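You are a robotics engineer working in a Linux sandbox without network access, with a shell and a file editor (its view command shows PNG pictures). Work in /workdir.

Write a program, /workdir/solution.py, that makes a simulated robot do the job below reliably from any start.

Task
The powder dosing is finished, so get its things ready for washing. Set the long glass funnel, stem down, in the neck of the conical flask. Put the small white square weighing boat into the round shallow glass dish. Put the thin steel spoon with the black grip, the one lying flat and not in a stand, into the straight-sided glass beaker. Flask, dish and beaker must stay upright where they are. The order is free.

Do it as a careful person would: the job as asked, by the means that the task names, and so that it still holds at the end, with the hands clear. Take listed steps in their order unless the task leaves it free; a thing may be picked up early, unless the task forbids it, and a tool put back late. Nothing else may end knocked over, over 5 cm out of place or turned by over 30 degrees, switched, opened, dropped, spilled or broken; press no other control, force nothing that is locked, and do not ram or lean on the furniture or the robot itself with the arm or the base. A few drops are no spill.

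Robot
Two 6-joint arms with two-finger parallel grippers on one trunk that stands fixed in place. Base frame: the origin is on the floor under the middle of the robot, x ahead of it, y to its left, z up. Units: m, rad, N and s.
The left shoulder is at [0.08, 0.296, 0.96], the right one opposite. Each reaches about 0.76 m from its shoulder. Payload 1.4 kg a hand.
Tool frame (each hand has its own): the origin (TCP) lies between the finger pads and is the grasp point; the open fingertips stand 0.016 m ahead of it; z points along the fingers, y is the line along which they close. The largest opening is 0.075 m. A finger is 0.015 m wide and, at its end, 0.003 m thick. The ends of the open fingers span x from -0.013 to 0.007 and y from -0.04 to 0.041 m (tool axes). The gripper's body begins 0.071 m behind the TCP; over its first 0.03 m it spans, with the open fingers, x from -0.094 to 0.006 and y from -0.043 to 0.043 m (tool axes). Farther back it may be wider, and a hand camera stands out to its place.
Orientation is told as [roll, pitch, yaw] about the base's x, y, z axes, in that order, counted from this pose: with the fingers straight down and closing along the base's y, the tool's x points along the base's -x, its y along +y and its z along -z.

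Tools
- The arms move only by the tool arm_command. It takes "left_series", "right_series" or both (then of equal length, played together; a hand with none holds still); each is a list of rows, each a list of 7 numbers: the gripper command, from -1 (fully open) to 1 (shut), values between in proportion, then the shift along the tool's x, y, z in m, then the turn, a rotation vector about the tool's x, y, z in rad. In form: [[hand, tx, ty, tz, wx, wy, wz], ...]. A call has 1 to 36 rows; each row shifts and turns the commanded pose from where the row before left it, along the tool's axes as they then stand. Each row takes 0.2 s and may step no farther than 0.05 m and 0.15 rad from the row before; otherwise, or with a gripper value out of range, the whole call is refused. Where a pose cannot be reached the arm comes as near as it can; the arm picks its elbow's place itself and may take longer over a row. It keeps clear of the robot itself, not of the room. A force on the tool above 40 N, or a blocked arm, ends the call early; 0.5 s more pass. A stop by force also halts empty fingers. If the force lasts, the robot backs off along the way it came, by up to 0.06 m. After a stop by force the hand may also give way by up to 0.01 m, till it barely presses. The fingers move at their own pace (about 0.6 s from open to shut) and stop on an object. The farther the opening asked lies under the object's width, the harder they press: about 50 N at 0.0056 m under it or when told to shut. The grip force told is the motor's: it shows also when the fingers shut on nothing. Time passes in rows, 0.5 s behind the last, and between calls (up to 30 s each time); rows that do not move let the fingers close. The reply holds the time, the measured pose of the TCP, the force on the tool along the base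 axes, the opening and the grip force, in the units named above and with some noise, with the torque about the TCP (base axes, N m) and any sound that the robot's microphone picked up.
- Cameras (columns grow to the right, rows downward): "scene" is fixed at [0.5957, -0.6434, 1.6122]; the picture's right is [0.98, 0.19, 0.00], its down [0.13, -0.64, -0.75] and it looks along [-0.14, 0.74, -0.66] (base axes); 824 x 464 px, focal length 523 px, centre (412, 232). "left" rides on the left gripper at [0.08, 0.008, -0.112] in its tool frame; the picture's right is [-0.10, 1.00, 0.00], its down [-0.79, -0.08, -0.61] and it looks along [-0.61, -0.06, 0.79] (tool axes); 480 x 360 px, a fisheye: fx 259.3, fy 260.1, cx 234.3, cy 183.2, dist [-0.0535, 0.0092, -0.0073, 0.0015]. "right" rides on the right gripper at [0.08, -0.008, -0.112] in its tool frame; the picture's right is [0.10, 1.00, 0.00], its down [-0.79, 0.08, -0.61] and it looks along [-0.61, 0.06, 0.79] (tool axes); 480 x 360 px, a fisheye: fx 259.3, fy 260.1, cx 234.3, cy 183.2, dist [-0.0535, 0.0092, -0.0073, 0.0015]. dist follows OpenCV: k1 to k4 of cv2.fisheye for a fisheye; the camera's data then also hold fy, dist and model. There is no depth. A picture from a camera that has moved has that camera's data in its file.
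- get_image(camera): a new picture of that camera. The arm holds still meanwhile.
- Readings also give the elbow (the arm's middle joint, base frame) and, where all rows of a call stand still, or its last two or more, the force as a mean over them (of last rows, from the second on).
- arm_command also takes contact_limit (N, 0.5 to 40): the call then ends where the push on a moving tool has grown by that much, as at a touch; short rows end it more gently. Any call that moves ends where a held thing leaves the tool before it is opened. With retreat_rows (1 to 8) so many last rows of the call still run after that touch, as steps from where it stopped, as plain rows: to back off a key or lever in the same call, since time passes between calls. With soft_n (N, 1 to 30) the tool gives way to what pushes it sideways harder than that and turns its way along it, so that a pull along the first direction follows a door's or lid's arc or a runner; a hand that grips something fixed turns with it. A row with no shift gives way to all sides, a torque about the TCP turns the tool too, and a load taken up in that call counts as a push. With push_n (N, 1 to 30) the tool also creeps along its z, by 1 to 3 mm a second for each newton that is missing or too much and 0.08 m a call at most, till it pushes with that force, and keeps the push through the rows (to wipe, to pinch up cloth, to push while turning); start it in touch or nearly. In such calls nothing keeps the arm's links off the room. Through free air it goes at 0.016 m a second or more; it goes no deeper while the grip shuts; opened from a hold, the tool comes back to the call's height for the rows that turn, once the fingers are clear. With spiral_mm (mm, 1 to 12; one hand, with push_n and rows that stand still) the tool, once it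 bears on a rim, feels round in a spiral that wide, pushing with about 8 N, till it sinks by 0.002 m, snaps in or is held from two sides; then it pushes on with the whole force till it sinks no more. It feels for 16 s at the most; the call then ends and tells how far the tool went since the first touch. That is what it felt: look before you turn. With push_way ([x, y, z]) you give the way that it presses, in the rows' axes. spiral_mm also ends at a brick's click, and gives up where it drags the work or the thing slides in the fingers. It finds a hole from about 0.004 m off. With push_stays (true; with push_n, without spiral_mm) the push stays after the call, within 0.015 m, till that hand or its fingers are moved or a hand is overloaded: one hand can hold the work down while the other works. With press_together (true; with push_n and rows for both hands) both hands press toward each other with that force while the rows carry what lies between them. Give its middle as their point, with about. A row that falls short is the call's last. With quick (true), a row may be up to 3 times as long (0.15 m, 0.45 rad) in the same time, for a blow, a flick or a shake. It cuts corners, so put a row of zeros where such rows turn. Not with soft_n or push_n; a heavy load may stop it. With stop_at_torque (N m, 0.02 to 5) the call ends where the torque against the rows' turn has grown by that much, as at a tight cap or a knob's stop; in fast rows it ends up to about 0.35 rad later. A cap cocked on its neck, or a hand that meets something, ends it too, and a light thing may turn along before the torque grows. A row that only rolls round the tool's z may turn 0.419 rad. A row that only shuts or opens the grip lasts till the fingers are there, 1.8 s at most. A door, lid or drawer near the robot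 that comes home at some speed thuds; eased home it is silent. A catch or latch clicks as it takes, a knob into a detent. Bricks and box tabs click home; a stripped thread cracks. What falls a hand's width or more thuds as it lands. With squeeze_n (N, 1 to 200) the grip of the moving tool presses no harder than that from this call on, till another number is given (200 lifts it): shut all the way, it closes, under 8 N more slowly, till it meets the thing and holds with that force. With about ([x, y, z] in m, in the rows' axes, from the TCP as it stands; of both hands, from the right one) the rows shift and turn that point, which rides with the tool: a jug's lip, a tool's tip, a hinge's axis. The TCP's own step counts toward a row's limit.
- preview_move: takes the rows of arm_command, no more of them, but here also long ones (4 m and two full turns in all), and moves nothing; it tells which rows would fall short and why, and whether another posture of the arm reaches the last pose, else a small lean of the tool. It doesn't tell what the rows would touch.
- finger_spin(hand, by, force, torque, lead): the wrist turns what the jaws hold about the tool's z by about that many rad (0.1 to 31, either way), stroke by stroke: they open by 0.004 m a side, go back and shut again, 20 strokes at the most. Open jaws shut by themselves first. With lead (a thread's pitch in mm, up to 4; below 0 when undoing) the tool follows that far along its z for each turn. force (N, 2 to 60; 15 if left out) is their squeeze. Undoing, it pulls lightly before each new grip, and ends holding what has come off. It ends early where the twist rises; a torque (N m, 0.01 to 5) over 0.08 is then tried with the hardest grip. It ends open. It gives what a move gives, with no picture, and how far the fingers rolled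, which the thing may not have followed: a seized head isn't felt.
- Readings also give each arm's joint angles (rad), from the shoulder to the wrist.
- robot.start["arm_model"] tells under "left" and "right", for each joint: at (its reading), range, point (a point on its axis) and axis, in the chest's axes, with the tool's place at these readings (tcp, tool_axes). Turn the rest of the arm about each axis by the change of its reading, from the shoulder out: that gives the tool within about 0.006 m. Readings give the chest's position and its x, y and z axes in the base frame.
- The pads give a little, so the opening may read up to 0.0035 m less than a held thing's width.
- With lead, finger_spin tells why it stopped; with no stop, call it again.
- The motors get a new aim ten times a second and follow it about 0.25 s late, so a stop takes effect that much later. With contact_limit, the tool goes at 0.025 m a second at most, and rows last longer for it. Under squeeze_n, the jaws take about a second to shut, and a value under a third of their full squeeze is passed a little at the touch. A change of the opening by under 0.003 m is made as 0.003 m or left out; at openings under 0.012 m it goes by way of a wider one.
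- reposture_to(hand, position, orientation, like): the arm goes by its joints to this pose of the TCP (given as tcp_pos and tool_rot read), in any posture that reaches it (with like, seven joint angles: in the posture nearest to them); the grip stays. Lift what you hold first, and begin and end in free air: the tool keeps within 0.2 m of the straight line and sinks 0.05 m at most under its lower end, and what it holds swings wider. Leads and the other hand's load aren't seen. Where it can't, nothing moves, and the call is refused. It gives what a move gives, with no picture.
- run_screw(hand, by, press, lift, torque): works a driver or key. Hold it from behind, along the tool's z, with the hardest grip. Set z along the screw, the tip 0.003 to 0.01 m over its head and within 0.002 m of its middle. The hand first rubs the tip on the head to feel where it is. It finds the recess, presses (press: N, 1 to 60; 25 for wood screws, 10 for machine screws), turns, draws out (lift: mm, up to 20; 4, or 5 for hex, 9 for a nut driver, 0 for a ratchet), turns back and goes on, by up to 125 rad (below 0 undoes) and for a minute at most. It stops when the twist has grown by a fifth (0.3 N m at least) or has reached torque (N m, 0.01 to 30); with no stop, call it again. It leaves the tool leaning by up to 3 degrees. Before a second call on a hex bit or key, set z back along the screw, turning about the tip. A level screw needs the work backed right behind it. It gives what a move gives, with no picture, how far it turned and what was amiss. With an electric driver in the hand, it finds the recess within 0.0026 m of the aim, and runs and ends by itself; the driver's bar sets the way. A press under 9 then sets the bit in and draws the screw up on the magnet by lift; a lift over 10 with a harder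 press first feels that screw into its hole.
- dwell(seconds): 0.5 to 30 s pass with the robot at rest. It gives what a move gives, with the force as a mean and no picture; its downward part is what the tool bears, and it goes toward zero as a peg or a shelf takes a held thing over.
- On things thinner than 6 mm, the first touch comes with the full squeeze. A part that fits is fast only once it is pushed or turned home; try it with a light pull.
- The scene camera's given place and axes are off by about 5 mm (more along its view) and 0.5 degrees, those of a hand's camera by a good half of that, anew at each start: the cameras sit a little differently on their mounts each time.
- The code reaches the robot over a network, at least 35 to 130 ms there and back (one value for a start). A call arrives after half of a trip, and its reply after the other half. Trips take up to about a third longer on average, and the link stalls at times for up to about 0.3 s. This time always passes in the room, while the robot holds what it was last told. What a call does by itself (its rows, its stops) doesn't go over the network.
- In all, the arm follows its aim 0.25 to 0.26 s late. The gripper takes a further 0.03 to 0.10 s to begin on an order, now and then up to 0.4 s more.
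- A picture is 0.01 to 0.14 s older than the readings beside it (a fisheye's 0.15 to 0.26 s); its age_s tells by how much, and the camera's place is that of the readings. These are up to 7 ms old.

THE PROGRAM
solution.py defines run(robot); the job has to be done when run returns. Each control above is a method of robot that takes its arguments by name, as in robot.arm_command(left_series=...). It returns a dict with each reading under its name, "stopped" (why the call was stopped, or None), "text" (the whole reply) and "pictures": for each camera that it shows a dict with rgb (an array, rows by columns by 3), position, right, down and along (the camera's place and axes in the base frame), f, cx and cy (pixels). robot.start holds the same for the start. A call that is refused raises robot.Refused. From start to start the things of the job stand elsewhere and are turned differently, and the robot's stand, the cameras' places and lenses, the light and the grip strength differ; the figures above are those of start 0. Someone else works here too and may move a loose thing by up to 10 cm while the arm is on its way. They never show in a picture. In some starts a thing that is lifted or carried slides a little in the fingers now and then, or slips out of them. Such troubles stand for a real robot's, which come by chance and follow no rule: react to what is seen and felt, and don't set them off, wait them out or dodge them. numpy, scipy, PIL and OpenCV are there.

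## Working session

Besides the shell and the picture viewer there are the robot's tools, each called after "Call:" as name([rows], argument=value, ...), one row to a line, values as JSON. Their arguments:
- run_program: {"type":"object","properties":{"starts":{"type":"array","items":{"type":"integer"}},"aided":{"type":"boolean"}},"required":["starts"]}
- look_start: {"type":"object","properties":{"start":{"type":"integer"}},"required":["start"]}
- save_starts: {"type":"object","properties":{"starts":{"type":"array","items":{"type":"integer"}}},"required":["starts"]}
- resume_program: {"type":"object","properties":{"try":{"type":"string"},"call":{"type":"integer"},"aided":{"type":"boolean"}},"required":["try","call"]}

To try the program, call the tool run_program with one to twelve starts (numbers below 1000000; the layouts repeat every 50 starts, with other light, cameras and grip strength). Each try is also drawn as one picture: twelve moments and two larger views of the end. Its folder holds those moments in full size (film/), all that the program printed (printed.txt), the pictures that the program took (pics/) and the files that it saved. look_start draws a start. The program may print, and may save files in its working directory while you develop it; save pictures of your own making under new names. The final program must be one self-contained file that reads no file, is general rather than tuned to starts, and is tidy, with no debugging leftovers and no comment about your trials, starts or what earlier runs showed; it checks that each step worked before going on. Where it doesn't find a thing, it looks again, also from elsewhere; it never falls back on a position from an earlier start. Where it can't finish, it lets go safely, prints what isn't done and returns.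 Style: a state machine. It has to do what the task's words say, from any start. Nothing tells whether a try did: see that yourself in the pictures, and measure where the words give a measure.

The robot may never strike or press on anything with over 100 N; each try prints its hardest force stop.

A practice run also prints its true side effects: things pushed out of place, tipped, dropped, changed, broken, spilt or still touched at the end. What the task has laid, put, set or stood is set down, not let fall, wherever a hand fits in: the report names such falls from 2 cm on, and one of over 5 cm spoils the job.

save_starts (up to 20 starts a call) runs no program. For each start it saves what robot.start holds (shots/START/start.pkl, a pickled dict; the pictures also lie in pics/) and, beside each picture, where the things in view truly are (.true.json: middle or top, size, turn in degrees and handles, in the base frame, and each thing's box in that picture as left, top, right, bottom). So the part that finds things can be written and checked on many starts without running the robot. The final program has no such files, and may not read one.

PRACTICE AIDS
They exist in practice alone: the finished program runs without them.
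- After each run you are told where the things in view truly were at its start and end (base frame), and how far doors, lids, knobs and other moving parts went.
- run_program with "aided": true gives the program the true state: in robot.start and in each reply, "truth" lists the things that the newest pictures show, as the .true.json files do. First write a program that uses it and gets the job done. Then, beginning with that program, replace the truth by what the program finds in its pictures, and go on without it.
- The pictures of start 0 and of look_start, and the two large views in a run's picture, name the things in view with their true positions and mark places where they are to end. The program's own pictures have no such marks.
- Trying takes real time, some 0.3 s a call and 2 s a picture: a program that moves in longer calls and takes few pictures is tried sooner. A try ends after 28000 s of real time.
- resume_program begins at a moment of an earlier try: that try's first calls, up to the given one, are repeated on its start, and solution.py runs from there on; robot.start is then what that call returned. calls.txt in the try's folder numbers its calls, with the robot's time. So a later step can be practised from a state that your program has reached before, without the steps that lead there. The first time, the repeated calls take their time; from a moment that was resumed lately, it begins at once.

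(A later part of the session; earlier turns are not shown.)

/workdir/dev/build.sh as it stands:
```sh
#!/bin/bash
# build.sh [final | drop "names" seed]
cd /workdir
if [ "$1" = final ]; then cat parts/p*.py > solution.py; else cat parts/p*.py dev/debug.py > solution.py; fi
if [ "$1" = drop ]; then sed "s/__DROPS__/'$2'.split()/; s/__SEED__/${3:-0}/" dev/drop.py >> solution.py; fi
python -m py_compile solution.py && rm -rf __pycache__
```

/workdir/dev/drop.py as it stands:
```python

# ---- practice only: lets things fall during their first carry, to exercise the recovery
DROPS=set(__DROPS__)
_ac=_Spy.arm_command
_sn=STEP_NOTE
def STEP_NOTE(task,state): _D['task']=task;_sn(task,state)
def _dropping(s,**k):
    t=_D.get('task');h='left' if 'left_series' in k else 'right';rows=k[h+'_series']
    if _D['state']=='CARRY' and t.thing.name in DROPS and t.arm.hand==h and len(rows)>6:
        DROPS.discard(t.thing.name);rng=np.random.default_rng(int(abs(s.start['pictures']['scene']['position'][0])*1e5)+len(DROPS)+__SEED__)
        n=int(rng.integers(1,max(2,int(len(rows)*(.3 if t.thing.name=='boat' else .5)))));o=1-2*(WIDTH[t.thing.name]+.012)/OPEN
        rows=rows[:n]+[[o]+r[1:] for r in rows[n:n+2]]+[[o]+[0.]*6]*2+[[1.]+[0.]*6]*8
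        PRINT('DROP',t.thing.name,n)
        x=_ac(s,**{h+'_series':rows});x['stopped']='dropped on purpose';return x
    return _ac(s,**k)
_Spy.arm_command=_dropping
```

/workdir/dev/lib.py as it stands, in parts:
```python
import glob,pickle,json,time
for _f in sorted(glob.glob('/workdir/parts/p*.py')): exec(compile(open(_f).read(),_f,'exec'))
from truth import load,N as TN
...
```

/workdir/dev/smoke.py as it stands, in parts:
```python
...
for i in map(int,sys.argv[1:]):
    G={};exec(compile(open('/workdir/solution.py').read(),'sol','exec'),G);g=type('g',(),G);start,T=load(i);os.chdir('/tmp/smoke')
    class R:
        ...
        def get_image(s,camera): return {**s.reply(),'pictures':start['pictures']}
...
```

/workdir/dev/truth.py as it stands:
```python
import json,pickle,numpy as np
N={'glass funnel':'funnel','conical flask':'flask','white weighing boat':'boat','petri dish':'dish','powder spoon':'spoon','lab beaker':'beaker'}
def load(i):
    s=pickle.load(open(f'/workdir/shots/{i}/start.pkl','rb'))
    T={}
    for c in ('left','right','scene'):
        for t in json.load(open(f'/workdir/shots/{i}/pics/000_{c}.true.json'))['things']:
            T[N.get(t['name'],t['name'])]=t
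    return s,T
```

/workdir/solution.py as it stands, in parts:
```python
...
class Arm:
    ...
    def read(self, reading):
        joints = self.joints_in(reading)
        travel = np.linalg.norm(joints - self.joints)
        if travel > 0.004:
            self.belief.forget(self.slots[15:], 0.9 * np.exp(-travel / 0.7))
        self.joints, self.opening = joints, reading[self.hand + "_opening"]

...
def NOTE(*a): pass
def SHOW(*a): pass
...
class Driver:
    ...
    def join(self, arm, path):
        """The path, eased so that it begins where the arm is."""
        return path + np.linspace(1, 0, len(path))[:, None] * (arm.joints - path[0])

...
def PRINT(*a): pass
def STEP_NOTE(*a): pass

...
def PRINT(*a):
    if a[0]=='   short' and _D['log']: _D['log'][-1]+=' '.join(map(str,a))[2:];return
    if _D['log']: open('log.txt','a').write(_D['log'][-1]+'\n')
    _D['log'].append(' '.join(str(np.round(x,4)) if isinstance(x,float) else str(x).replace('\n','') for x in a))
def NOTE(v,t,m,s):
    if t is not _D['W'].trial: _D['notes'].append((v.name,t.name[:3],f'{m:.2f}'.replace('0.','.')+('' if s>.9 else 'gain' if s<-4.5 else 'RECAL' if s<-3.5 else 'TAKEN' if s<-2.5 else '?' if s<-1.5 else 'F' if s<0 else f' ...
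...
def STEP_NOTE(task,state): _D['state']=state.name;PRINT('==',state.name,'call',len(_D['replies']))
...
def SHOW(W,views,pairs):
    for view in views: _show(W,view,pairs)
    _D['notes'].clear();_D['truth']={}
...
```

```bash
cd /workdir/dev; cat > strip.py <<'EOF'
import re,glob
s=''.join(open(f).read() for f in sorted(glob.glob('/workdir/parts/p*.py')))
s=re.sub(r'(?m)^\s*(def )?(PRINT|NOTE|SHOW|STEP_NOTE)\(.*\n',lambda m:'\n'*m.group(0)[:len(m.group(0))-len(m.group(0).lstrip())].count('\n'),s)
s=re.sub(r'(?m)^ *SHOWN = pairs\n','',s)
s=re.sub(r'\n+(# -{20,})',r'\n\n\n\1',s)
open('/workdir/solution.py','w').write(s.rstrip()+'\n')
EOF
sed -i 's#then cat parts/p\*.py > solution.py;#then python dev/strip.py;#' build.sh; ./build.sh final; grep -n "PRINT\|NOTE\|SHOW" ../solution.py; wc ../solution.py; awk 'length>120{print FILENAME": "FNR": "length}' ../solution.py | wc -l; python -m pyflakes ../solution.py; python -m pycodestyle --max-line-length=125 ../solution.py | head; python smoke.py 5; ./build.sh; python smoke.py 6
```

```text
 1672 10367 88113 ../solution.py
8
Could not line the thing up with the vessel's mouth: the funnel does not come to rest over the flask
Could not line the thing up with the vessel's mouth: the funnel does not come to rest over the flask
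Could not line the thing up with the vessel's mouth: the funnel does not come to rest over the flask
Could not line the thing up with the vessel's mouth: the funnel does not come to rest over the flask
Could not line the thing up with the vessel's mouth: the funnel does not come to rest over the flask
Could not line the thing up with the vessel's mouth: the funnel does not come to rest over the flask
Could not line the thing up with the vessel's mouth: the funnel does not come to rest over the flask
Could not line the thing up with the vessel's mouth: the funnel does not come to rest over the flask
The boat is in the dish.
The spoon is in the beaker.
The funnel is in the flask.
5 t 350 elbow 0.59 real 8
The boat is in the dish.
The spoon is in the beaker.
The funnel is in the flask.
6 t 118 elbow 0.78 real 6
python3.13: No module named pyflakes
python3.13: No module named pycodestyle
```

Call:
run_program(starts=[50,51,52,53,54,55,56,57,58,59,60,61], aided=true)

```text
start 50: the program ran to its end; ended at 224 s after 127 calls; force stops 0; side effects: none; picture: runs/024_start50/film.png
truly, at the start (base frame, m): glass funnel middle [0.545, 0.1, 0.934], turned 180.0 degrees; conical flask middle [0.707, -0.013, 0.982], turned 78.0 degrees; white weighing boat middle [0.462, 0.361, 0.915], turned 11.0 degrees; petri dish middle [0.53, 0.272, 0.917], turned -176.0 degrees; powder spoon middle [0.51, -0.1, 0.924], turned -179.0 degrees; lab beaker middle [0.586, -0.249, 0.957], turned 84.0 degrees; balance power key middle [0.727, 0.345, 0.959], slid to -0.0 (shut 0.0, open 0.002)
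truly, at the end (base frame, m): glass funnel middle [0.705, -0.014, 1.029], turned 144.0 degrees; conical flask middle [0.706, -0.013, 0.982], turned 78.0 degrees; white weighing boat middle [0.532, 0.27, 0.919], turned -4.0 degrees; petri dish middle [0.53, 0.272, 0.917], turned -176.0 degrees; powder spoon middle [0.584, -0.246, 0.972], turned -161.0 degrees; lab beaker middle [0.586, -0.249, 0.957], turned 84.0 degrees; balance front door middle [0.692, 0.52, 1.099], slid to 0.0 (shut 0.0, open 0.16)
truly, parts that move: balance power key slides from 0 (shut) to 2 (open) mm: -0 at the start, -0 to -0 on the way, -0 at the end; balance front door slides from 0 (shut) to 160 (open) mm: 0 at the start, 0 to 0 on the way, 0 at the end; weighing pan slides from 0 (shut) to 3 (open) mm: 0 at the start, 0 to 0 on the way, 0 at the end; balance far door slides from 0 (shut) to 160 (open) mm: 0 at the start, 0 to 0 on the way, 0 at the end; acrylic cabinet door turns from 0 (shut) to 100 (open) degrees: 0 at the start, 0 to 0 on the way, 0 at the end; lower acrylic tray slides from 0 (shut) to 170 (open) mm: 0 at the start, 0 to 0 on the way, 0 at the end; middle acrylic tray slides from 0 (shut) to 170 (open) mm: 0 at the start, 0 to 0 on the way, 0 at the end; top acrylic tray slides from 0 (shut) to 170 (open) mm: 0 at the start, 0 to 0 on the way, 0 at the end
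The boat is in the dish.
The spoon is in the beaker.
The funnel is in the flask.

start 51: the program ran to its end; ended at 300 s after 151 calls; force stops 0; side effects: none; picture: runs/024_start51/film.png
truly, at the start (base frame, m): glass funnel middle [0.495, 0.05, 0.934], turned 180.0 degrees; conical flask middle [0.704, -0.015, 0.982], turned -172.0 degrees; white weighing boat middle [0.519, 0.387, 0.915], turned 156.0 degrees; petri dish middle [0.485, 0.261, 0.917], turned -15.0 degrees; powder spoon middle [0.46, -0.15, 0.924], turned -179.0 degrees; lab beaker middle [0.574, -0.067, 0.957], turned 83.0 degrees; balance front door middle [0.642, 0.47, 1.099], slid to 0.0 (shut 0.0, open 0.16)
truly, at the end (base frame, m): glass funnel middle [0.699, -0.009, 1.032], turned 137.0 degrees; conical flask middle [0.704, -0.015, 0.982], turned -172.0 degrees; white weighing boat middle [0.484, 0.258, 0.919], turned 174.0 degrees; petri dish middle [0.485, 0.261, 0.917], turned -15.0 degrees; powder spoon middle [0.574, -0.069, 0.972], turned -157.0 degrees; lab beaker middle [0.574, -0.067, 0.957], turned 83.0 degrees; balance front door middle [0.642, 0.47, 1.099], slid to 0.0 (shut 0.0, open 0.16); acrylic cabinet door middle [0.708, -0.332, 1.163], turned to 0.0 degrees (shut 0.0, open 100.0)
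truly, parts that move: balance front door slides from 0 (shut) to 160 (open) mm: 0 at the start, 0 to 0 on the way, 0 at the end; acrylic cabinet door turns from 0 (shut) to 100 (open) degrees: 0 at the start, 0 to 0 on the way, 0 at the end; weighing pan slides from 0 (shut) to 3 (open) mm: 0 at the start, 0 to 0 on the way, 0 at the end; balance far door slides from 0 (shut) to 160 (open) mm: 0 at the start, 0 to 0 on the way, 0 at the end; lower acrylic tray slides from 0 (shut) to 170 (open) mm: 0 at the start, 0 to 0 on the way, 0 at the end; balance power key slides from 0 (shut) to 2 (open) mm: -0 at the start, -0 to -0 on the way, -0 at the end; balance tare key slides from 0 (shut) to 2 (open) mm: -0 at the start, -0 to -0 on the way, -0 at the end; balance calibrate key slides from 0 (shut) to 2 (open) mm: -0 at the start, -0 to -0 on the way, -0 at the end
Could not bring the thing over its vessel: the left arm stopped: stopped in row 7 (left hand): the held thing left the tool; the commanded pose is now the measured one
The boat is in the dish.
The spoon is in the beaker.
The funnel is in the flask.

start 52: the program ran to its end; ended at 467 s after 213 calls; force stops 0; side effects: none; picture: runs/024_start52/film.png
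truly, at the start (base frame, m): glass funnel middle [0.495, 0.05, 0.934], turned 180.0 degrees; conical flask middle [0.692, 0.004, 0.982], turned 153.0 degrees; white weighing boat middle [0.46, 0.15, 0.915], turned 159.0 degrees; petri dish middle [0.538, 0.296, 0.917], turned -113.0 degrees; powder spoon middle [0.46, -0.15, 0.924], turned -179.0 degrees; lab beaker middle [0.587, -0.273, 0.957], turned 167.0 degrees; balance power key middle [0.677, 0.295, 0.959], slid to -0.0 (shut 0.0, open 0.002); balance front door middle [0.642, 0.47, 1.099], slid to 0.0 (shut 0.0, open 0.16); balance tare key middle [0.717, 0.295, 0.959], slid to -0.0 (shut 0.0, open 0.002)
truly, at the end (base frame, m): glass funnel middle [0.691, 0.003, 1.029], turned -93.0 degrees; conical flask middle [0.691, 0.003, 0.982], turned 153.0 degrees; white weighing boat middle [0.539, 0.295, 0.919], turned 180.0 degrees; petri dish middle [0.538, 0.296, 0.917], turned -113.0 degrees; powder spoon middle [0.584, -0.273, 0.971], turned -159.0 degrees; lab beaker middle [0.587, -0.273, 0.957], turned 167.0 degrees; balance front door middle [0.642, 0.47, 1.099], slid to 0.0 (shut 0.0, open 0.16); balance power key middle [0.677, 0.295, 0.959], slid to -0.0 (shut 0.0, open 0.002); acrylic cabinet door middle [0.708, -0.332, 1.163], turned to 0.0 degrees (shut 0.0, open 100.0); balance tare key middle [0.717, 0.295, 0.959], slid to -0.0 (shut 0.0, open 0.002)
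truly, parts that move: balance power key slides from 0 (shut) to 2 (open) mm: -0 at the start, -0 to -0 on the way, -0 at the end; balance front door slides from 0 (shut) to 160 (open) mm: 0 at the start, 0 to 0 on the way, 0 at the end; balance tare key slides from 0 (shut) to 2 (open) mm: -0 at the start, -0 to -0 on the way, -0 at the end; acrylic cabinet door turns from 0 (shut) to 100 (open) degrees: 0 at the start, 0 to 0 on the way, 0 at the end; balance calibrate key slides from 0 (shut) to 2 (open) mm: -0 at the start, -0 to -0 on the way, -0 at the end; balance print key slides from 0 (shut) to 2 (open) mm: -0 at the start, -0 to -0 on the way, -0 at the end; weighing pan slides from 0 (shut) to 3 (open) mm: 0 at the start, 0 to 0 on the way, 0 at the end; balance far door slides from 0 (shut) to 160 (open) mm: 0 at the start, 0 to 0 on the way, 0 at the end
Could not line the thing up with the vessel's mouth: the spoon does not show
Could not line the thing up with the vessel's mouth: the spoon does not show
Could not bring the thing over its vessel: the left arm stopped: stopped in row 6 (left hand): the held thing left the tool; the commanded pose is now the measured one
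The boat is in the dish.
The spoon is in the beaker.
The funnel is in the flask.

start 53: the program ran to its end; ended at 299 s after 164 calls; force stops 0; side effects: none; picture: runs/024_start53/film.png
truly, at the start (base frame, m): glass funnel middle [0.495, 0.05, 0.934], turned 180.0 degrees; conical flask middle [0.5, -0.064, 0.982], turned -112.0 degrees; white weighing boat middle [0.529, 0.286, 0.915], turned 119.0 degrees; petri dish middle [0.635, 0.18, 0.917], turned -3.0 degrees; powder spoon middle [0.46, -0.15, 0.924], turned -179.0 degrees; lab beaker middle [0.637, -0.122, 0.957], turned 150.0 degrees; balance power key middle [0.677, 0.295, 0.959], slid to -0.0 (shut 0.0, open 0.002); balance front door middle [0.642, 0.47, 1.099], slid to 0.0 (shut 0.0, open 0.16); balance tare key middle [0.717, 0.295, 0.959], slid to -0.0 (shut 0.0, open 0.002)
truly, at the end (base frame, m): glass funnel middle [0.495, -0.059, 1.032], turned 142.0 degrees; conical flask middle [0.5, -0.063, 0.982], turned -113.0 degrees; white weighing boat middle [0.637, 0.18, 0.919], turned 77.0 degrees; petri dish middle [0.635, 0.18, 0.917], turned -3.0 degrees; powder spoon middle [0.634, -0.123, 0.972], turned -161.0 degrees; lab beaker middle [0.637, -0.122, 0.957], turned 150.0 degrees; balance front door middle [0.642, 0.47, 1.099], slid to 0.0 (shut 0.0, open 0.16); balance power key middle [0.677, 0.295, 0.959], slid to -0.0 (shut 0.0, open 0.002); acrylic cabinet door middle [0.708, -0.332, 1.163], turned to 0.0 degrees (shut 0.0, open 100.0)
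truly, parts that move: balance power key slides from 0 (shut) to 2 (open) mm: -0 at the start, -0 to -0 on the way, -0 at the end; balance front door slides from 0 (shut) to 160 (open) mm: 0 at the start, 0 to 0 on the way, 0 at the end; balance tare key slides from 0 (shut) to 2 (open) mm: -0 at the start, -0 to -0 on the way, -0 at the end; acrylic cabinet door turns from 0 (shut) to 100 (open) degrees: 0 at the start, 0 to 0 on the way, 0 at the end; balance calibrate key slides from 0 (shut) to 2 (open) mm: -0 at the start, -0 to -0 on the way, -0 at the end; balance print key slides from 0 (shut) to 2 (open) mm: -0 at the start, -0 to -0 on the way, -0 at the end; weighing pan slides from 0 (shut) to 3 (open) mm: 0 at the start, 0 to 0 on the way, 0 at the end; balance far door slides from 0 (shut) to 160 (open) mm: 0 at the start, 0 to 0 on the way, 0 at the end
Could not lift the thing: the left arm stopped: stopped in row 8 (left hand): the held thing left the tool; the commanded pose is now the measured one
The boat is in the dish.
The spoon is in the beaker.
The funnel is in the flask.

start 54: the program ran to its end; ended at 212 s after 122 calls; force stops 0; side effects: none; picture: runs/024_start54/film.png
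truly, at the start (base frame, m): glass funnel middle [0.545, 0.1, 0.934], turned 180.0 degrees; conical flask middle [0.672, -0.106, 0.982], turned -145.0 degrees; white weighing boat middle [0.493, 0.347, 0.915], turned 37.0 degrees; petri dish middle [0.581, 0.229, 0.917], turned 118.0 degrees; powder spoon middle [0.51, -0.1, 0.924], turned -179.0 degrees; lab beaker middle [0.558, -0.241, 0.957], turned -52.0 degrees; balance power key middle [0.727, 0.345, 0.959], slid to -0.0 (shut 0.0, open 0.002)
truly, at the end (base frame, m): glass funnel middle [0.672, -0.107, 1.029], turned 148.0 degrees; conical flask middle [0.673, -0.106, 0.982], turned -145.0 degrees; white weighing boat middle [0.582, 0.229, 0.919], turned -8.0 degrees; petri dish middle [0.581, 0.229, 0.917], turned 118.0 degrees; powder spoon middle [0.557, -0.243, 0.972], turned -172.0 degrees; lab beaker middle [0.558, -0.241, 0.957], turned -52.0 degrees; balance front door middle [0.692, 0.52, 1.099], slid to 0.0 (shut 0.0, open 0.16)
truly, parts that move: balance power key slides from 0 (shut) to 2 (open) mm: -0 at the start, -0 to -0 on the way, -0 at the end; balance front door slides from 0 (shut) to 160 (open) mm: 0 at the start, 0 to 0 on the way, 0 at the end; balance tare key slides from 0 (shut) to 2 (open) mm: -0 at the start, -0 to -0 on the way, -0 at the end; balance calibrate key slides from 0 (shut) to 2 (open) mm: -0 at the start, -0 to -0 on the way, -0 at the end; weighing pan slides from 0 (shut) to 3 (open) mm: 0 at the start, 0 to 0 on the way, 0 at the end; balance print key slides from 0 (shut) to 2 (open) mm: -0 at the start, -0 to -0 on the way, -0 at the end; acrylic cabinet door turns from 0 (shut) to 100 (open) degrees: 0 at the start, 0 to 0 on the way, 0 at the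 end; lower acrylic tray slides from 0 (shut) to 170 (open) mm: 0 at the start, 0 to 0 on the way, 0 at the end
The boat is in the dish.
The spoon is in the beaker.
The funnel is in the flask.

start 55: the program ran to its end; ended at 241 s after 137 calls; force stops 0; side effects: none; picture: runs/024_start55/film.png
truly, at the start (base frame, m): glass funnel middle [0.545, 0.0, 0.934], turned 180.0 degrees; conical flask middle [0.734, -0.078, 0.982], turned 175.0 degrees; white weighing boat middle [0.443, 0.298, 0.915], turned 75.0 degrees; petri dish middle [0.589, 0.157, 0.917], turned -68.0 degrees; powder spoon middle [0.51, -0.2, 0.924], turned -179.0 degrees; lab beaker middle [0.621, -0.314, 0.957], turned -29.0 degrees; balance power key middle [0.727, 0.245, 0.959], slid to -0.0 (shut 0.0, open 0.002)
truly, at the end (base frame, m): glass funnel middle [0.734, -0.078, 1.029], turned 148.0 degrees; conical flask middle [0.734, -0.078, 0.982], turned 176.0 degrees; white weighing boat middle [0.591, 0.156, 0.919], turned 75.0 degrees; petri dish middle [0.589, 0.157, 0.917], turned -68.0 degrees; powder spoon middle [0.618, -0.317, 0.971], turned -114.0 degrees; lab beaker middle [0.621, -0.314, 0.957], turned -29.0 degrees; balance front door middle [0.692, 0.42, 1.099], slid to 0.0 (shut 0.0, open 0.16)
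truly, parts that move: balance power key slides from 0 (shut) to 2 (open) mm: -0 at the start, -0 to -0 on the way, -0 at the end; balance front door slides from 0 (shut) to 160 (open) mm: 0 at the start, 0 to 0 on the way, 0 at the end; weighing pan slides from 0 (shut) to 3 (open) mm: 0 at the start, 0 to 0 on the way, 0 at the end; balance far door slides from 0 (shut) to 160 (open) mm: 0 at the start, 0 to 0 on the way, 0 at the end; balance tare key slides from 0 (shut) to 2 (open) mm: -0 at the start, -0 to -0 on the way, -0 at the end; balance calibrate key slides from 0 (shut) to 2 (open) mm: -0 at the start, -0 to -0 on the way, -0 at the end; acrylic cabinet door turns from 0 (shut) to 100 (open) degrees: 0 at the start, 0 to 0 on the way, 0 at the end; lower acrylic tray slides from 0 (shut) to 170 (open) mm: 0 at the start, 0 to 0 on the way, 0 at the end
Could not bring the hand over the thing: the boat is not there
The boat is in the dish.
The spoon is in the beaker.
The funnel is in the flask.

start 56: the program ran to its end; ended at 221 s after 120 calls; force stops 0; side effects: none; picture: runs/024_start56/film.png
truly, at the start (base frame, m): glass funnel middle [0.495, 0.05, 0.934], turned 180.0 degrees; conical flask middle [0.632, -0.074, 0.982], turned -77.0 degrees; white weighing boat middle [0.527, 0.337, 0.915], turned -171.0 degrees; petri dish middle [0.571, 0.174, 0.917], turned -68.0 degrees; powder spoon middle [0.46, -0.15, 0.924], turned -179.0 degrees; lab beaker middle [0.594, -0.301, 0.957], turned 141.0 degrees; balance power key middle [0.677, 0.295, 0.959], slid to -0.0 (shut 0.0, open 0.002); balance front door middle [0.642, 0.47, 1.099], slid to 0.0 (shut 0.0, open 0.16); balance tare key middle [0.717, 0.295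, 0.959], slid to -0.0 (shut 0.0, open 0.002)
truly, at the end (base frame, m): glass funnel middle [0.631, -0.079, 1.032], turned 146.0 degrees; conical flask middle [0.633, -0.072, 0.982], turned -78.0 degrees; white weighing boat middle [0.573, 0.174, 0.919], turned 166.0 degrees; petri dish middle [0.571, 0.174, 0.917], turned -68.0 degrees; powder spoon middle [0.591, -0.301, 0.972], turned -129.0 degrees; lab beaker middle [0.594, -0.301, 0.957], turned 141.0 degrees; balance front door middle [0.642, 0.47, 1.099], slid to 0.0 (shut 0.0, open 0.16); balance power key middle [0.677, 0.295, 0.959], slid to -0.0 (shut 0.0, open 0.002); acrylic cabinet door middle [0.708, -0.332, 1.163], turned to 0.0 degrees (shut 0.0, open 100.0); balance tare key middle [0.717, 0.295, 0.959], slid to -0.0 (shut 0.0, open 0.002)
truly, parts that move: balance power key slides from 0 (shut) to 2 (open) mm: -0 at the start, -0 to -0 on the way, -0 at the end; balance front door slides from 0 (shut) to 160 (open) mm: 0 at the start, 0 to 0 on the way, 0 at the end; balance tare key slides from 0 (shut) to 2 (open) mm: -0 at the start, -0 to -0 on the way, -0 at the end; acrylic cabinet door turns from 0 (shut) to 100 (open) degrees: 0 at the start, 0 to 0 on the way, 0 at the end; balance calibrate key slides from 0 (shut) to 2 (open) mm: -0 at the start, -0 to -0 on the way, -0 at the end; weighing pan slides from 0 (shut) to 3 (open) mm: 0 at the start, 0 to 0 on the way, 0 at the end; balance print key slides from 0 (shut) to 2 (open) mm: -0 at the start, -0 to -0 on the way, -0 at the end; balance far door slides from 0 (shut) to 160 (open) mm: 0 at the start, 0 to 0 on the way, 0 at the end
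The boat is in the dish.
The spoon is in the beaker.
The funnel is in the flask.

start 57: the program ran to its end; ended at 264 s after 150 calls; force stops 0; side effects: none; picture: runs/024_start57/film.png
truly, at the start (base frame, m): glass funnel middle [0.495, 0.05, 0.934], turned 180.0 degrees; conical flask middle [0.725, 0.033, 0.982], turned -145.0 degrees; white weighing boat middle [0.398, 0.196, 0.915], turned -15.0 degrees; petri dish middle [0.527, 0.234, 0.917], turned 1.0 degrees; powder spoon middle [0.46, -0.15, 0.924], turned -179.0 degrees; lab beaker middle [0.63, -0.146, 0.957], turned -164.0 degrees; balance power key middle [0.677, 0.295, 0.959], slid to -0.0 (shut 0.0, open 0.002); balance front door middle [0.642, 0.47, 1.099], slid to 0.0 (shut 0.0, open 0.16); balance tare key middle [0.717, 0.295, 0.959], slid to -0.0 (shut 0.0, open 0.002)
truly, at the end (base frame, m): glass funnel middle [0.725, 0.032, 1.029], turned 152.0 degrees; conical flask middle [0.725, 0.033, 0.982], turned -145.0 degrees; white weighing boat middle [0.526, 0.234, 0.919], turned -9.0 degrees; petri dish middle [0.527, 0.234, 0.917], turned 1.0 degrees; powder spoon middle [0.626, -0.147, 0.972], turned -163.0 degrees; lab beaker middle [0.63, -0.146, 0.957], turned -164.0 degrees; balance front door middle [0.642, 0.47, 1.099], slid to 0.0 (shut 0.0, open 0.16); acrylic cabinet door middle [0.708, -0.332, 1.163], turned to 0.0 degrees (shut 0.0, open 100.0)
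truly, parts that move: balance power key slides from 0 (shut) to 2 (open) mm: -0 at the start, -0 to -0 on the way, -0 at the end; balance front door slides from 0 (shut) to 160 (open) mm: 0 at the start, 0 to 0 on the way, 0 at the end; balance tare key slides from 0 (shut) to 2 (open) mm: -0 at the start, -0 to -0 on the way, -0 at the end; acrylic cabinet door turns from 0 (shut) to 100 (open) degrees: 0 at the start, 0 to 0 on the way, 0 at the end; weighing pan slides from 0 (shut) to 3 (open) mm: 0 at the start, 0 to 0 on the way, 0 at the end; balance far door slides from 0 (shut) to 160 (open) mm: 0 at the start, 0 to 0 on the way, 0 at the end; lower acrylic tray slides from 0 (shut) to 170 (open) mm: 0 at the start, 0 to 0 on the way, 0 at the end; balance calibrate key slides from 0 (shut) to 2 (open) mm: -0 at the start, -0 to -0 on the way, -0 at the end
The boat is in the dish.
The spoon is in the beaker.
The funnel is in the flask.

start 58: the program ran to its end; ended at 241 s after 129 calls; force stops 0; side effects: none; picture: runs/024_start58/film.png
truly, at the start (base frame, m): glass funnel middle [0.495, 0.05, 0.934], turned 180.0 degrees; conical flask middle [0.647, -0.067, 0.982], turned -164.0 degrees; white weighing boat middle [0.562, 0.27, 0.915], turned -143.0 degrees; petri dish middle [0.453, 0.262, 0.917], turned -9.0 degrees; powder spoon middle [0.46, -0.15, 0.924], turned -179.0 degrees; lab beaker middle [0.625, -0.196, 0.957], turned -20.0 degrees; balance power key middle [0.677, 0.295, 0.959], slid to -0.0 (shut 0.0, open 0.002); balance front door middle [0.642, 0.47, 1.099], slid to 0.0 (shut 0.0, open 0.16)
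truly, at the end (base frame, m): glass funnel middle [0.656, -0.069, 1.032], turned 148.0 degrees; conical flask middle [0.647, -0.067, 0.982], turned -164.0 degrees; white weighing boat middle [0.453, 0.262, 0.919], turned 175.0 degrees; petri dish middle [0.453, 0.262, 0.917], turned -9.0 degrees; powder spoon middle [0.623, -0.192, 0.972], turned -138.0 degrees; lab beaker middle [0.625, -0.196, 0.957], turned -20.0 degrees; balance front door middle [0.642, 0.47, 1.099], slid to 0.0 (shut 0.0, open 0.16); acrylic cabinet door middle [0.708, -0.332, 1.163], turned to 0.0 degrees (shut 0.0, open 100.0)
truly, parts that move: balance power key slides from 0 (shut) to 2 (open) mm: -0 at the start, -0 to -0 on the way, -0 at the end; balance front door slides from 0 (shut) to 160 (open) mm: 0 at the start, 0 to 0 on the way, 0 at the end; acrylic cabinet door turns from 0 (shut) to 100 (open) degrees: 0 at the start, 0 to 0 on the way, 0 at the end; weighing pan slides from 0 (shut) to 3 (open) mm: 0 at the start, 0 to 0 on the way, 0 at the end; balance far door slides from 0 (shut) to 160 (open) mm: 0 at the start, 0 to 0 on the way, 0 at the end; balance tare key slides from 0 (shut) to 2 (open) mm: -0 at the start, -0 to -0 on the way, -0 at the end; balance calibrate key slides from 0 (shut) to 2 (open) mm: -0 at the start, -0 to -0 on the way, -0 at the end; lower acrylic tray slides from 0 (shut) to 170 (open) mm: 0 at the start, 0 to 0 on the way, 0 at the end
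The boat is in the dish.
The spoon is in the beaker.
The funnel is in the flask.

start 59: the program ran to its end; ended at 362 s after 199 calls; force stops 0; side effects: none; picture: runs/024_start59/film.png
truly, at the start (base frame, m): glass funnel middle [0.495, -0.05, 0.934], turned 180.0 degrees; conical flask middle [0.519, -0.162, 0.982], turned -112.0 degrees; white weighing boat middle [0.531, 0.244, 0.915], turned 82.0 degrees; petri dish middle [0.456, 0.059, 0.917], turned -176.0 degrees; powder spoon middle [0.46, -0.25, 0.924], turned -179.0 degrees; lab beaker middle [0.497, -0.342, 0.957], turned 35.0 degrees; balance front door middle [0.642, 0.37, 1.099], slid to 0.0 (shut 0.0, open 0.16); balance power key middle [0.677, 0.195, 0.959], slid to -0.0 (shut 0.0, open 0.002); analytical balance cord middle [0.578, 0.602, 0.919]; balance tare key middle [0.717, 0.195, 0.959], slid to -0.0 (shut 0.0, open 0.002); analytical balance middle [0.737, 0.342, 1.072], turned -90.0 degrees; glass vial middle [0.737, 0.378, 1.034], turned -90.0 degrees; weighing pan middle [0.737, 0.379, 0.998], slid to 0.0 (shut 0.0, open 0.003)
truly, at the end (base frame, m): glass funnel middle [0.519, -0.163, 1.029], turned 169.0 degrees; conical flask middle [0.519, -0.162, 0.982], turned -112.0 degrees; white weighing boat middle [0.455, 0.058, 0.919], turned 58.0 degrees; petri dish middle [0.456, 0.059, 0.917], turned -177.0 degrees; powder spoon middle [0.496, -0.34, 0.972], turned 180.0 degrees; lab beaker middle [0.497, -0.342, 0.957], turned 35.0 degrees; balance front door middle [0.642, 0.37, 1.099], slid to 0.0 (shut 0.0, open 0.16); balance power key middle [0.677, 0.195, 0.959], slid to -0.0 (shut 0.0, open 0.002); acrylic cabinet door middle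 [0.708, -0.432, 1.163], turned to 0.0 degrees (shut 0.0, open 100.0)
truly, parts that move: balance front door slides from 0 (shut) to 160 (open) mm: 0 at the start, 0 to 0 on the way, 0 at the end; balance power key slides from 0 (shut) to 2 (open) mm: -0 at the start, -0 to -0 on the way, -0 at the end; balance tare key slides from 0 (shut) to 2 (open) mm: -0 at the start, -0 to -0 on the way, -0 at the end; weighing pan slides from 0 (shut) to 3 (open) mm: 0 at the start, 0 to 0 on the way, 0 at the end; acrylic cabinet door turns from 0 (shut) to 100 (open) degrees: 0 at the start, 0 to 0 on the way, 0 at the end; balance calibrate key slides from 0 (shut) to 2 (open) mm: -0 at the start, -0 to -0 on the way, -0 at the end; balance print key slides from 0 (shut) to 2 (open) mm: -0 at the start, -0 to -0 on the way, -0 at the end; balance far door slides from 0 (shut) to 160 (open) mm: 0 at the start, 0 to 0 on the way, 0 at the end
Could not take hold of the thing: the boat is not between the fingers
Could not lift the thing: the left arm stopped: stopped in row 8 (left hand): the held thing left the tool; the commanded pose is now the measured one
The boat is in the dish.
The spoon is in the beaker.
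The funnel is in the flask.

start 60: the program ran to its end; ended at 809 s after 216 calls; force stops 0; side effects: funnel on the floor; picture: runs/024_start60/film.png
truly, at the start (base frame, m): glass funnel middle [0.495, 0.0, 0.934], turned 180.0 degrees; conical flask middle [0.7, -0.015, 0.982], turned 172.0 degrees; white weighing boat middle [0.533, 0.319, 0.915], turned 165.0 degrees; petri dish middle [0.642, 0.118, 0.917], turned -4.0 degrees; powder spoon middle [0.46, -0.2, 0.924], turned -179.0 degrees; lab beaker middle [0.623, -0.127, 0.957], turned -53.0 degrees; balance front door middle [0.642, 0.42, 1.099], slid to 0.0 (shut 0.0, open 0.16); analytical balance middle [0.737, 0.392, 1.072], turned -90.0 degrees
truly, at the end (base frame, m): conical flask middle [0.7, -0.015, 0.982], turned 172.0 degrees; white weighing boat middle [0.643, 0.116, 0.919], turned 165.0 degrees; petri dish middle [0.642, 0.118, 0.917], turned -4.0 degrees; powder spoon middle [0.622, -0.128, 0.972], turned -150.0 degrees; lab beaker middle [0.623, -0.127, 0.957], turned -53.0 degrees; balance front door middle [0.642, 0.421, 1.099], slid to 0.0003 (shut 0.0, open 0.16); acrylic cabinet door middle [0.708, -0.382, 1.163], turned to 0.0 degrees (shut 0.0, open 100.0)
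truly, parts that move: balance front door slides from 0 (shut) to 160 (open) mm: 0 at the start, 0 to 0.3 on the way, 0.3 at the end; acrylic cabinet door turns from 0 (shut) to 100 (open) degrees: 0 at the start, 0 to 0 on the way, 0 at the end; weighing pan slides from 0 (shut) to 3 (open) mm: 0 at the start, 0 to 0 on the way, 0 at the end; balance far door slides from 0 (shut) to 160 (open) mm: 0 at the start, 0 to 0 on the way, 0 at the end; balance power key slides from 0 (shut) to 2 (open) mm: -0 at the start, -0 to -0 on the way, -0 at the end; balance tare key slides from 0 (shut) to 2 (open) mm: -0 at the start, -0 to -0 on the way, -0 at the end; balance calibrate key slides from 0 (shut) to 2 (open) mm: -0 at the start, -0 to -0 on the way, -0 at the end; balance print key slides from 0 (shut) to 2 (open) mm: -0 at the start, -0 to -0 on the way, -0 at the end
Could not lift the thing: the left arm stopped: stopped in row 7 (left hand): the held thing left the tool; the commanded pose is now the measured one
Could not bring the thing over its vessel: the left arm stopped: stopped in row 10 (left hand): the held thing left the tool; the commanded pose is now the measured one
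Could not bring the hand over the thing: the funnel is not there
The boat is in the dish.
The spoon is in the beaker.
NOT DONE: the funnel has not been seen in the flask.

start 61: the program ran to its end; ended at 242 s after 140 calls; force stops 0; side effects: none; picture: runs/024_start61/film.png
truly, at the start (base frame, m): glass funnel middle [0.545, -0.1, 0.934], turned 180.0 degrees; conical flask middle [0.791, -0.152, 0.982], turned 141.0 degrees; white weighing boat middle [0.474, 0.245, 0.915], turned -82.0 degrees; petri dish middle [0.494, 0.106, 0.917], turned -126.0 degrees; powder spoon middle [0.51, -0.3, 0.924], turned -179.0 degrees; lab beaker middle [0.669, -0.414, 0.957], turned -37.0 degrees; balance power key middle [0.727, 0.145, 0.959], slid to -0.0 (shut 0.0, open 0.002)
truly, at the end (base frame, m): glass funnel middle [0.79, -0.15, 1.029], turned 172.0 degrees; conical flask middle [0.79, -0.151, 0.982], turned 141.0 degrees; white weighing boat middle [0.494, 0.104, 0.919], turned -115.0 degrees; petri dish middle [0.494, 0.106, 0.917], turned -126.0 degrees; powder spoon middle [0.674, -0.418, 0.974], turned 139.0 degrees; lab beaker middle [0.669, -0.414, 0.957], turned -37.0 degrees; balance front door middle [0.692, 0.32, 1.099], slid to 0.0 (shut 0.0, open 0.16)
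truly, parts that move: balance power key slides from 0 (shut) to 2 (open) mm: -0 at the start, -0 to -0 on the way, -0 at the end; balance front door slides from 0 (shut) to 160 (open) mm: 0 at the start, 0 to 0 on the way, 0 at the end; weighing pan slides from 0 (shut) to 3 (open) mm: 0 at the start, 0 to 0 on the way, 0 at the end; balance far door slides from 0 (shut) to 160 (open) mm: 0 at the start, 0 to 0 on the way, 0 at the end; acrylic cabinet door turns from 0 (shut) to 100 (open) degrees: 0 at the start, 0 to 0 on the way, 0 at the end; lower acrylic tray slides from 0 (shut) to 170 (open) mm: 0 at the start, 0 to 0 on the way, 0 at the end; middle acrylic tray slides from 0 (shut) to 170 (open) mm: 0 at the start, 0 to 0 on the way, 0 at the end; top acrylic tray slides from 0 (shut) to 170 (open) mm: 0 at the start, 0 to 0 on the way, 0 at the end
The boat is in the dish.
The spoon is in the beaker.
The funnel is in the flask.
```

```bash
cd /workdir/dev; grep -n "==\|TROUBLE" ../runs/024_start60/log.txt | cut -c1-100 | tr '\n' ';' | cut -c1-1800; echo; L=$(grep -n "row 10" ../runs/024_start60/log.txt | head -1 | cut -d: -f1); sed -n "$((L-10)),$((L+36))p" ../runs/024_start60/log.txt | sed -E 's/ (bea|boa|dis|fla|spo) [-.0-9,()?FTAKENgaiRCL]+//g' | cut -c1-190
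```

```text
1:== RAISE call 0;5:== SURVEY call 2;9:== CHOOSE call 5;11:== PREPARE call 5;13:== APPROACH call 6;23:== GRASP call 15;31:== LIFT call 21;33:TROUBLE the left arm stopped: stopped in row 7 (left hand): the held thing left the tool; the com;34:== RECOVER call 22;40:== SURVEY call 27;44:== CHOOSE call 30;46:== PREPARE call 30;48:== APPROACH call 31;58:== CHOOSE call 40;62:== PREPARE call 42;64:== APPROACH call 43;72:== GRASP call 50;81:== LIFT call 57;83:== CARRY call 58;86:== ALIGN call 59;94:== LOWER call 65;100:== RELEASE call 69;103:== CHECK call 71;107:== CHOOSE call 73;111:== PREPARE call 75;115:== APPROACH call 78;122:== GRASP call 84;130:== LIFT call 90;132:== CARRY call 91;135:== ALIGN call 92;144:== LOWER call 99;153:== RELEASE call 106;156:== CHECK call 108;161:== CHOOSE call 111;166:== PREPARE call 114;170:== APPROACH call 117;175:== GRASP call 121;184:== LIFT call 128;186:== CARRY call 129;189:TROUBLE the left arm stopped: stopped in row 10 (left hand): the held thing left the tool; the c;190:== RECOVER call 130;196:== SURVEY call 135;233:== CHOOSE call 171;236:== APPROACH call 171;242:TROUBLE the funnel is not there;243:== RECOVER call 176;245:== SURVEY call 177;282:== CHOOSE call 213;283:== FINISH call 213;

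   l 6 d21.8 t 218.7 o 0.0359 0.0 z 0.9555 short 5 15  miss [-0.1  1.2  4.7 -0.3 -0.1  0.2]
v61 left fun .34(.5),.23?,.19? |
   l 5 d10.1 t 223.1 o 0.0359 0.1 z 0.9405 short 6 16  miss [-0.9  0.4 -5.4  0.1  0.5 -0.1]
   l 4 d12.5 t 224.5 o 0.0359 0.0 z 0.9464 short 1 7  miss [ 0.6  0.2  1.3  0.   0.  -0. ]
   settled [0.6 0.2 1.3]
   l 8 d0.0 t 227.9 o 0.0092 31.8 z 0.9484
== LIFT call 128
   l 9 d49.4 t 230.4 o 0.0092 31.3 z 0.9813 short 10 35  miss [-2.   2.4 -9.1  0.8  1.3 -0. ]
== CARRY call 129
0.0164 [-0.4409  0.      0.    ]
   l 31 d252.3 t 233.6 o 0.0 38.9 z 1.087 heard: thud stopped in row 10 (left hand): the held thing left the tool; the commanded pose is now the measured one
TROUBLE the left arm stopped: stopped in row 10 (left hand): the held thing left the tool; the commanded pose is now the measured one
== RECOVER call 130
   l 8 d0.0 t 235.8 o 0.0 38.9 z 1.087 heard: thud, thud
   l 2 d0.0 t 237.0 o 0.0359 0.1 z 1.0869
   r 19 d227.2 t 241.4 o 0.0745 0.0 z 1.1125 short 6 245 
   l 20 d354.6 t 246.0 o 0.0359 0.0 z 1.1224 short 1 355 
   l 2 d0.0 t 247.2 o 0.0751 0.1 z 1.1217
== SURVEY call 135
v62 scene fun .30? |
v63 left fun .20? |
v64 rightn fun .23? |
   l 7 d109.0 t 279.5 o 0.0751 0.1 z 1.0914 short 3 105 
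v65 left fun .21? |
v66 scene fun .29? |
   l 7 d107.8 t 309.1 o 0.0751 0.0 z 1.1224 short 1 106 
   r 8 d114.1 t 311.5 o 0.0745 0.1 z 1.0816 short 1 110 
v67 right fun .25? |
v68 scene fun .28? |
   r 7 d104.5 t 337.5 o 0.0745 0.0 z 1.1095 short 4 99 
   l 13 d224.7 t 340.7 o 0.0751 0.1 z 1.113 short 2 219 
v69 left fun .23? |
v70 scene fun .27? |
   l 13 d224.0 t 368.4 o 0.0751 0.0 z 1.1216 short 1 217 
   l 17 d308.0 t 372.4 o 0.0751 0.1 z 1.1156 short 4 296 
v71 left fun .21? |
v72 scene fun .28? |
   l 17 d308.6 t 399.7 o 0.0751 0.0 z 1.1234 short 2 296 
   r 15 d260.4 t 403.3 o 0.0745 0.1 z 1.1114 short 3 251 
   r 5 d44.9 t 404.9 o 0.0745 0.1 z 1.1011 short 1 44 
v73 right fun .26? |
v74 scene fun .28? |
   r 17 d302.8 t 431.4 o 0.0745 0.1 z 1.1089 short 2 290 
   l 8 d115.1 t 433.6 o 0.0751 0.1 z 1.0794 short 3 114 
v75 left fun .23? |
v76 scene fun .29? |
   l 8 d115.7 t 456.8 o 0.0751 0.0 z 1.1229 short 2 114 
```

View /workdir/runs/024_start60/film.png

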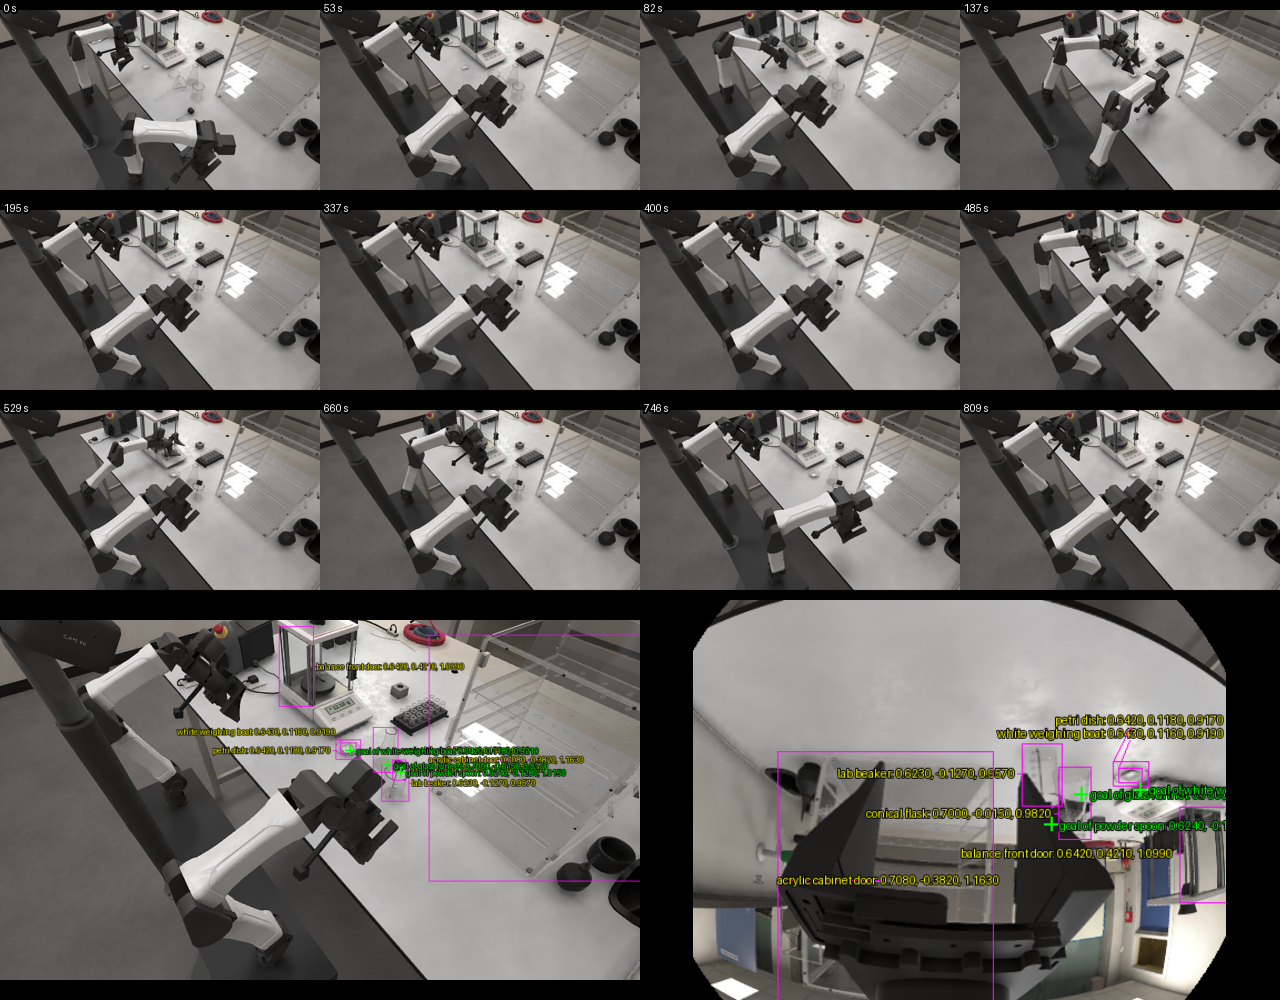

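```bash
cd /workdir/dev; sed -n 226,243p ../runs/024_start60/log.txt | sed -E 's/ (bea|boa|dis|fla|spo) [-.0-9,()?FTAKENgaiRCL]+//g' | cut -c1-190; sed -n 196,232p ../runs/024_start60/log.txt | grep "F,\|TAKEN" | cut -c1-200; sed -n 129,133p ../runs/024_start60/calls.txt | cut -c1-200; cat > ../solution.py <<'EOF'
def run(robot):
    for k in range(14):
        x = robot.get_image(camera="scene")
        print(x["t"] if "t" in x else "", [(t["centre"], t.get("yaw"), t.get("tilt")) for t in x.get("truth", []) if "funnel" in t["name"]])
EOF
```

```text
v77 right fun .35F,.01TAKEN,.31(.8) |
v78 scene fun .31?,.14 |
   r 8 d105.6 t 482.2 o 0.0745 0.1 z 1.1113 short 3 100 
   l 12 d199.6 t 485.3 o 0.0751 0.1 z 1.0699 short 1 193 
v79 left fun .22? |
v80 scene fun .14,.27? |
   l 12 d197.9 t 517.6 o 0.0751 0.0 z 1.1222 short 2 190 
== CHOOSE call 171
funnel -inf None
relay 0.0006 [-0.0006 -0.0024 -0.0133] [ 0.8467 -0.4341 -0.3076]
== APPROACH call 171
   l 26 d442.0 t 523.6 o 0.0751 0.1 z 1.0529 short 3 458 
v81 scene fun .14,.13,.23? |
v82 left fun -.01(.6),.15? |
v83 scene fun .11,.22? |
v84 left fun .01(.6),-.00(.6),.18? |
TROUBLE the funnel is not there
== RECOVER call 176
v77 right bea .44 fla .29 dis .37(.6),.35(.6) spo .38 boa .33(.7),.32(.7) fun .35F,.01TAKEN,.31(.8) |
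129 230.4 s arm_command
130 233.6 s arm_command
131 235.8 s arm_command
132 237.0 s arm_command
133 241.4 s arm_command
```

Call:
resume_program(try="024_start60", call=130, aided=true)

```text
start 60: the program ran to its end; ended at 235 s after 14 calls; force stops 0; side effects: funnel on the floor; picture: runs/025_start60/film.png
truly, at the start (base frame, m): glass funnel middle [0.495, 0.0, 0.934], turned 180.0 degrees; conical flask middle [0.7, -0.015, 0.982], turned 172.0 degrees; white weighing boat middle [0.533, 0.319, 0.915], turned 165.0 degrees; petri dish middle [0.642, 0.118, 0.917], turned -4.0 degrees; powder spoon middle [0.46, -0.2, 0.924], turned -179.0 degrees; lab beaker middle [0.623, -0.127, 0.957], turned -53.0 degrees; balance front door middle [0.642, 0.42, 1.099], slid to 0.0 (shut 0.0, open 0.16); analytical balance middle [0.737, 0.392, 1.072], turned -90.0 degrees
truly, at the end (base frame, m): glass funnel middle [0.142, 0.197, 0.051], turned 85.0 degrees; conical flask middle [0.7, -0.015, 0.982], turned 172.0 degrees; white weighing boat middle [0.643, 0.116, 0.919], turned 165.0 degrees; petri dish middle [0.642, 0.118, 0.917], turned -4.0 degrees; powder spoon middle [0.622, -0.128, 0.972], turned -150.0 degrees; lab beaker middle [0.623, -0.127, 0.957], turned -53.0 degrees; acrylic cabinet door middle [0.708, -0.382, 1.163], turned to 0.0 degrees (shut 0.0, open 100.0); middle acrylic tray middle [0.884, -0.396, 1.161], slid to 0.0 (shut 0.0, open 0.17); lower acrylic tray middle [0.884, -0.396, 1.039], slid to 0.0 (shut 0.0, open 0.17); top acrylic tray middle [0.884, -0.396, 1.279], slid to 0.0 (shut 0.0, open 0.17); glass vial middle [0.909, 0.066, 0.942], turned -16.0 degrees; glass vial middle [0.91, 0.094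, 0.942], turned -53.0 degrees; clear acrylic cabinet middle [0.892, -0.396, 1.16], turned -94.0 degrees; balance front door middle [0.642, 0.42, 1.099], slid to 0.0 (shut 0.0, open 0.16); glass vial middle [0.91, 0.123, 0.942], turned -90.0 degrees
truly, parts that move: balance front door slides from 0 (shut) to 160 (open) mm: 0 at the start, 0 to 0 on the way, 0 at the end; acrylic cabinet door turns from 0 (shut) to 100 (open) degrees: 0 at the start, 0 to 0 on the way, 0 at the end; weighing pan slides from 0 (shut) to 3 (open) mm: 0 at the start, 0 to 0 on the way, 0 at the end; balance far door slides from 0 (shut) to 160 (open) mm: 0 at the start, 0 to 0 on the way, 0 at the end; lower acrylic tray slides from 0 (shut) to 170 (open) mm: 0 at the start, 0 to 0 on the way, 0 at the end; middle acrylic tray slides from 0 (shut) to 170 (open) mm: 0 at the start, 0 to 0 on the way, 0 at the end; top acrylic tray slides from 0 (shut) to 170 (open) mm: 0 at the start, 0 to 0 on the way, 0 at the end
 [([0.375, 0.117, 0.934], 76.0, 80)]
 [([0.37, 0.12, 0.934], 118.0, 81)]
 [([0.358, 0.127, 0.93], 132.0, 82)]
 [([0.34, 0.134, 0.924], 131.0, 86)]
 [([0.302, 0.138, 0.919], 94.0, 111)]
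 [([0.261, 0.139, 0.846], 23.0, 147)]
 [([0.251, 0.142, 0.701], 24.0, 166)]
 [([0.238, 0.141, 0.43], 27.0, 149)]
 [([0.23, 0.14, 0.102], 34.0, 123)]
 [([0.169, 0.146, 0.096], 90.0, 89)]
 [([0.137, 0.157, 0.066], 81.0, 90)]
 [([0.147, 0.17, 0.072], 69.0, 102)]
 [([0.141, 0.189, 0.052], 74.0, 94)]
 [([0.142, 0.195, 0.051], 81.0, 93)]
```

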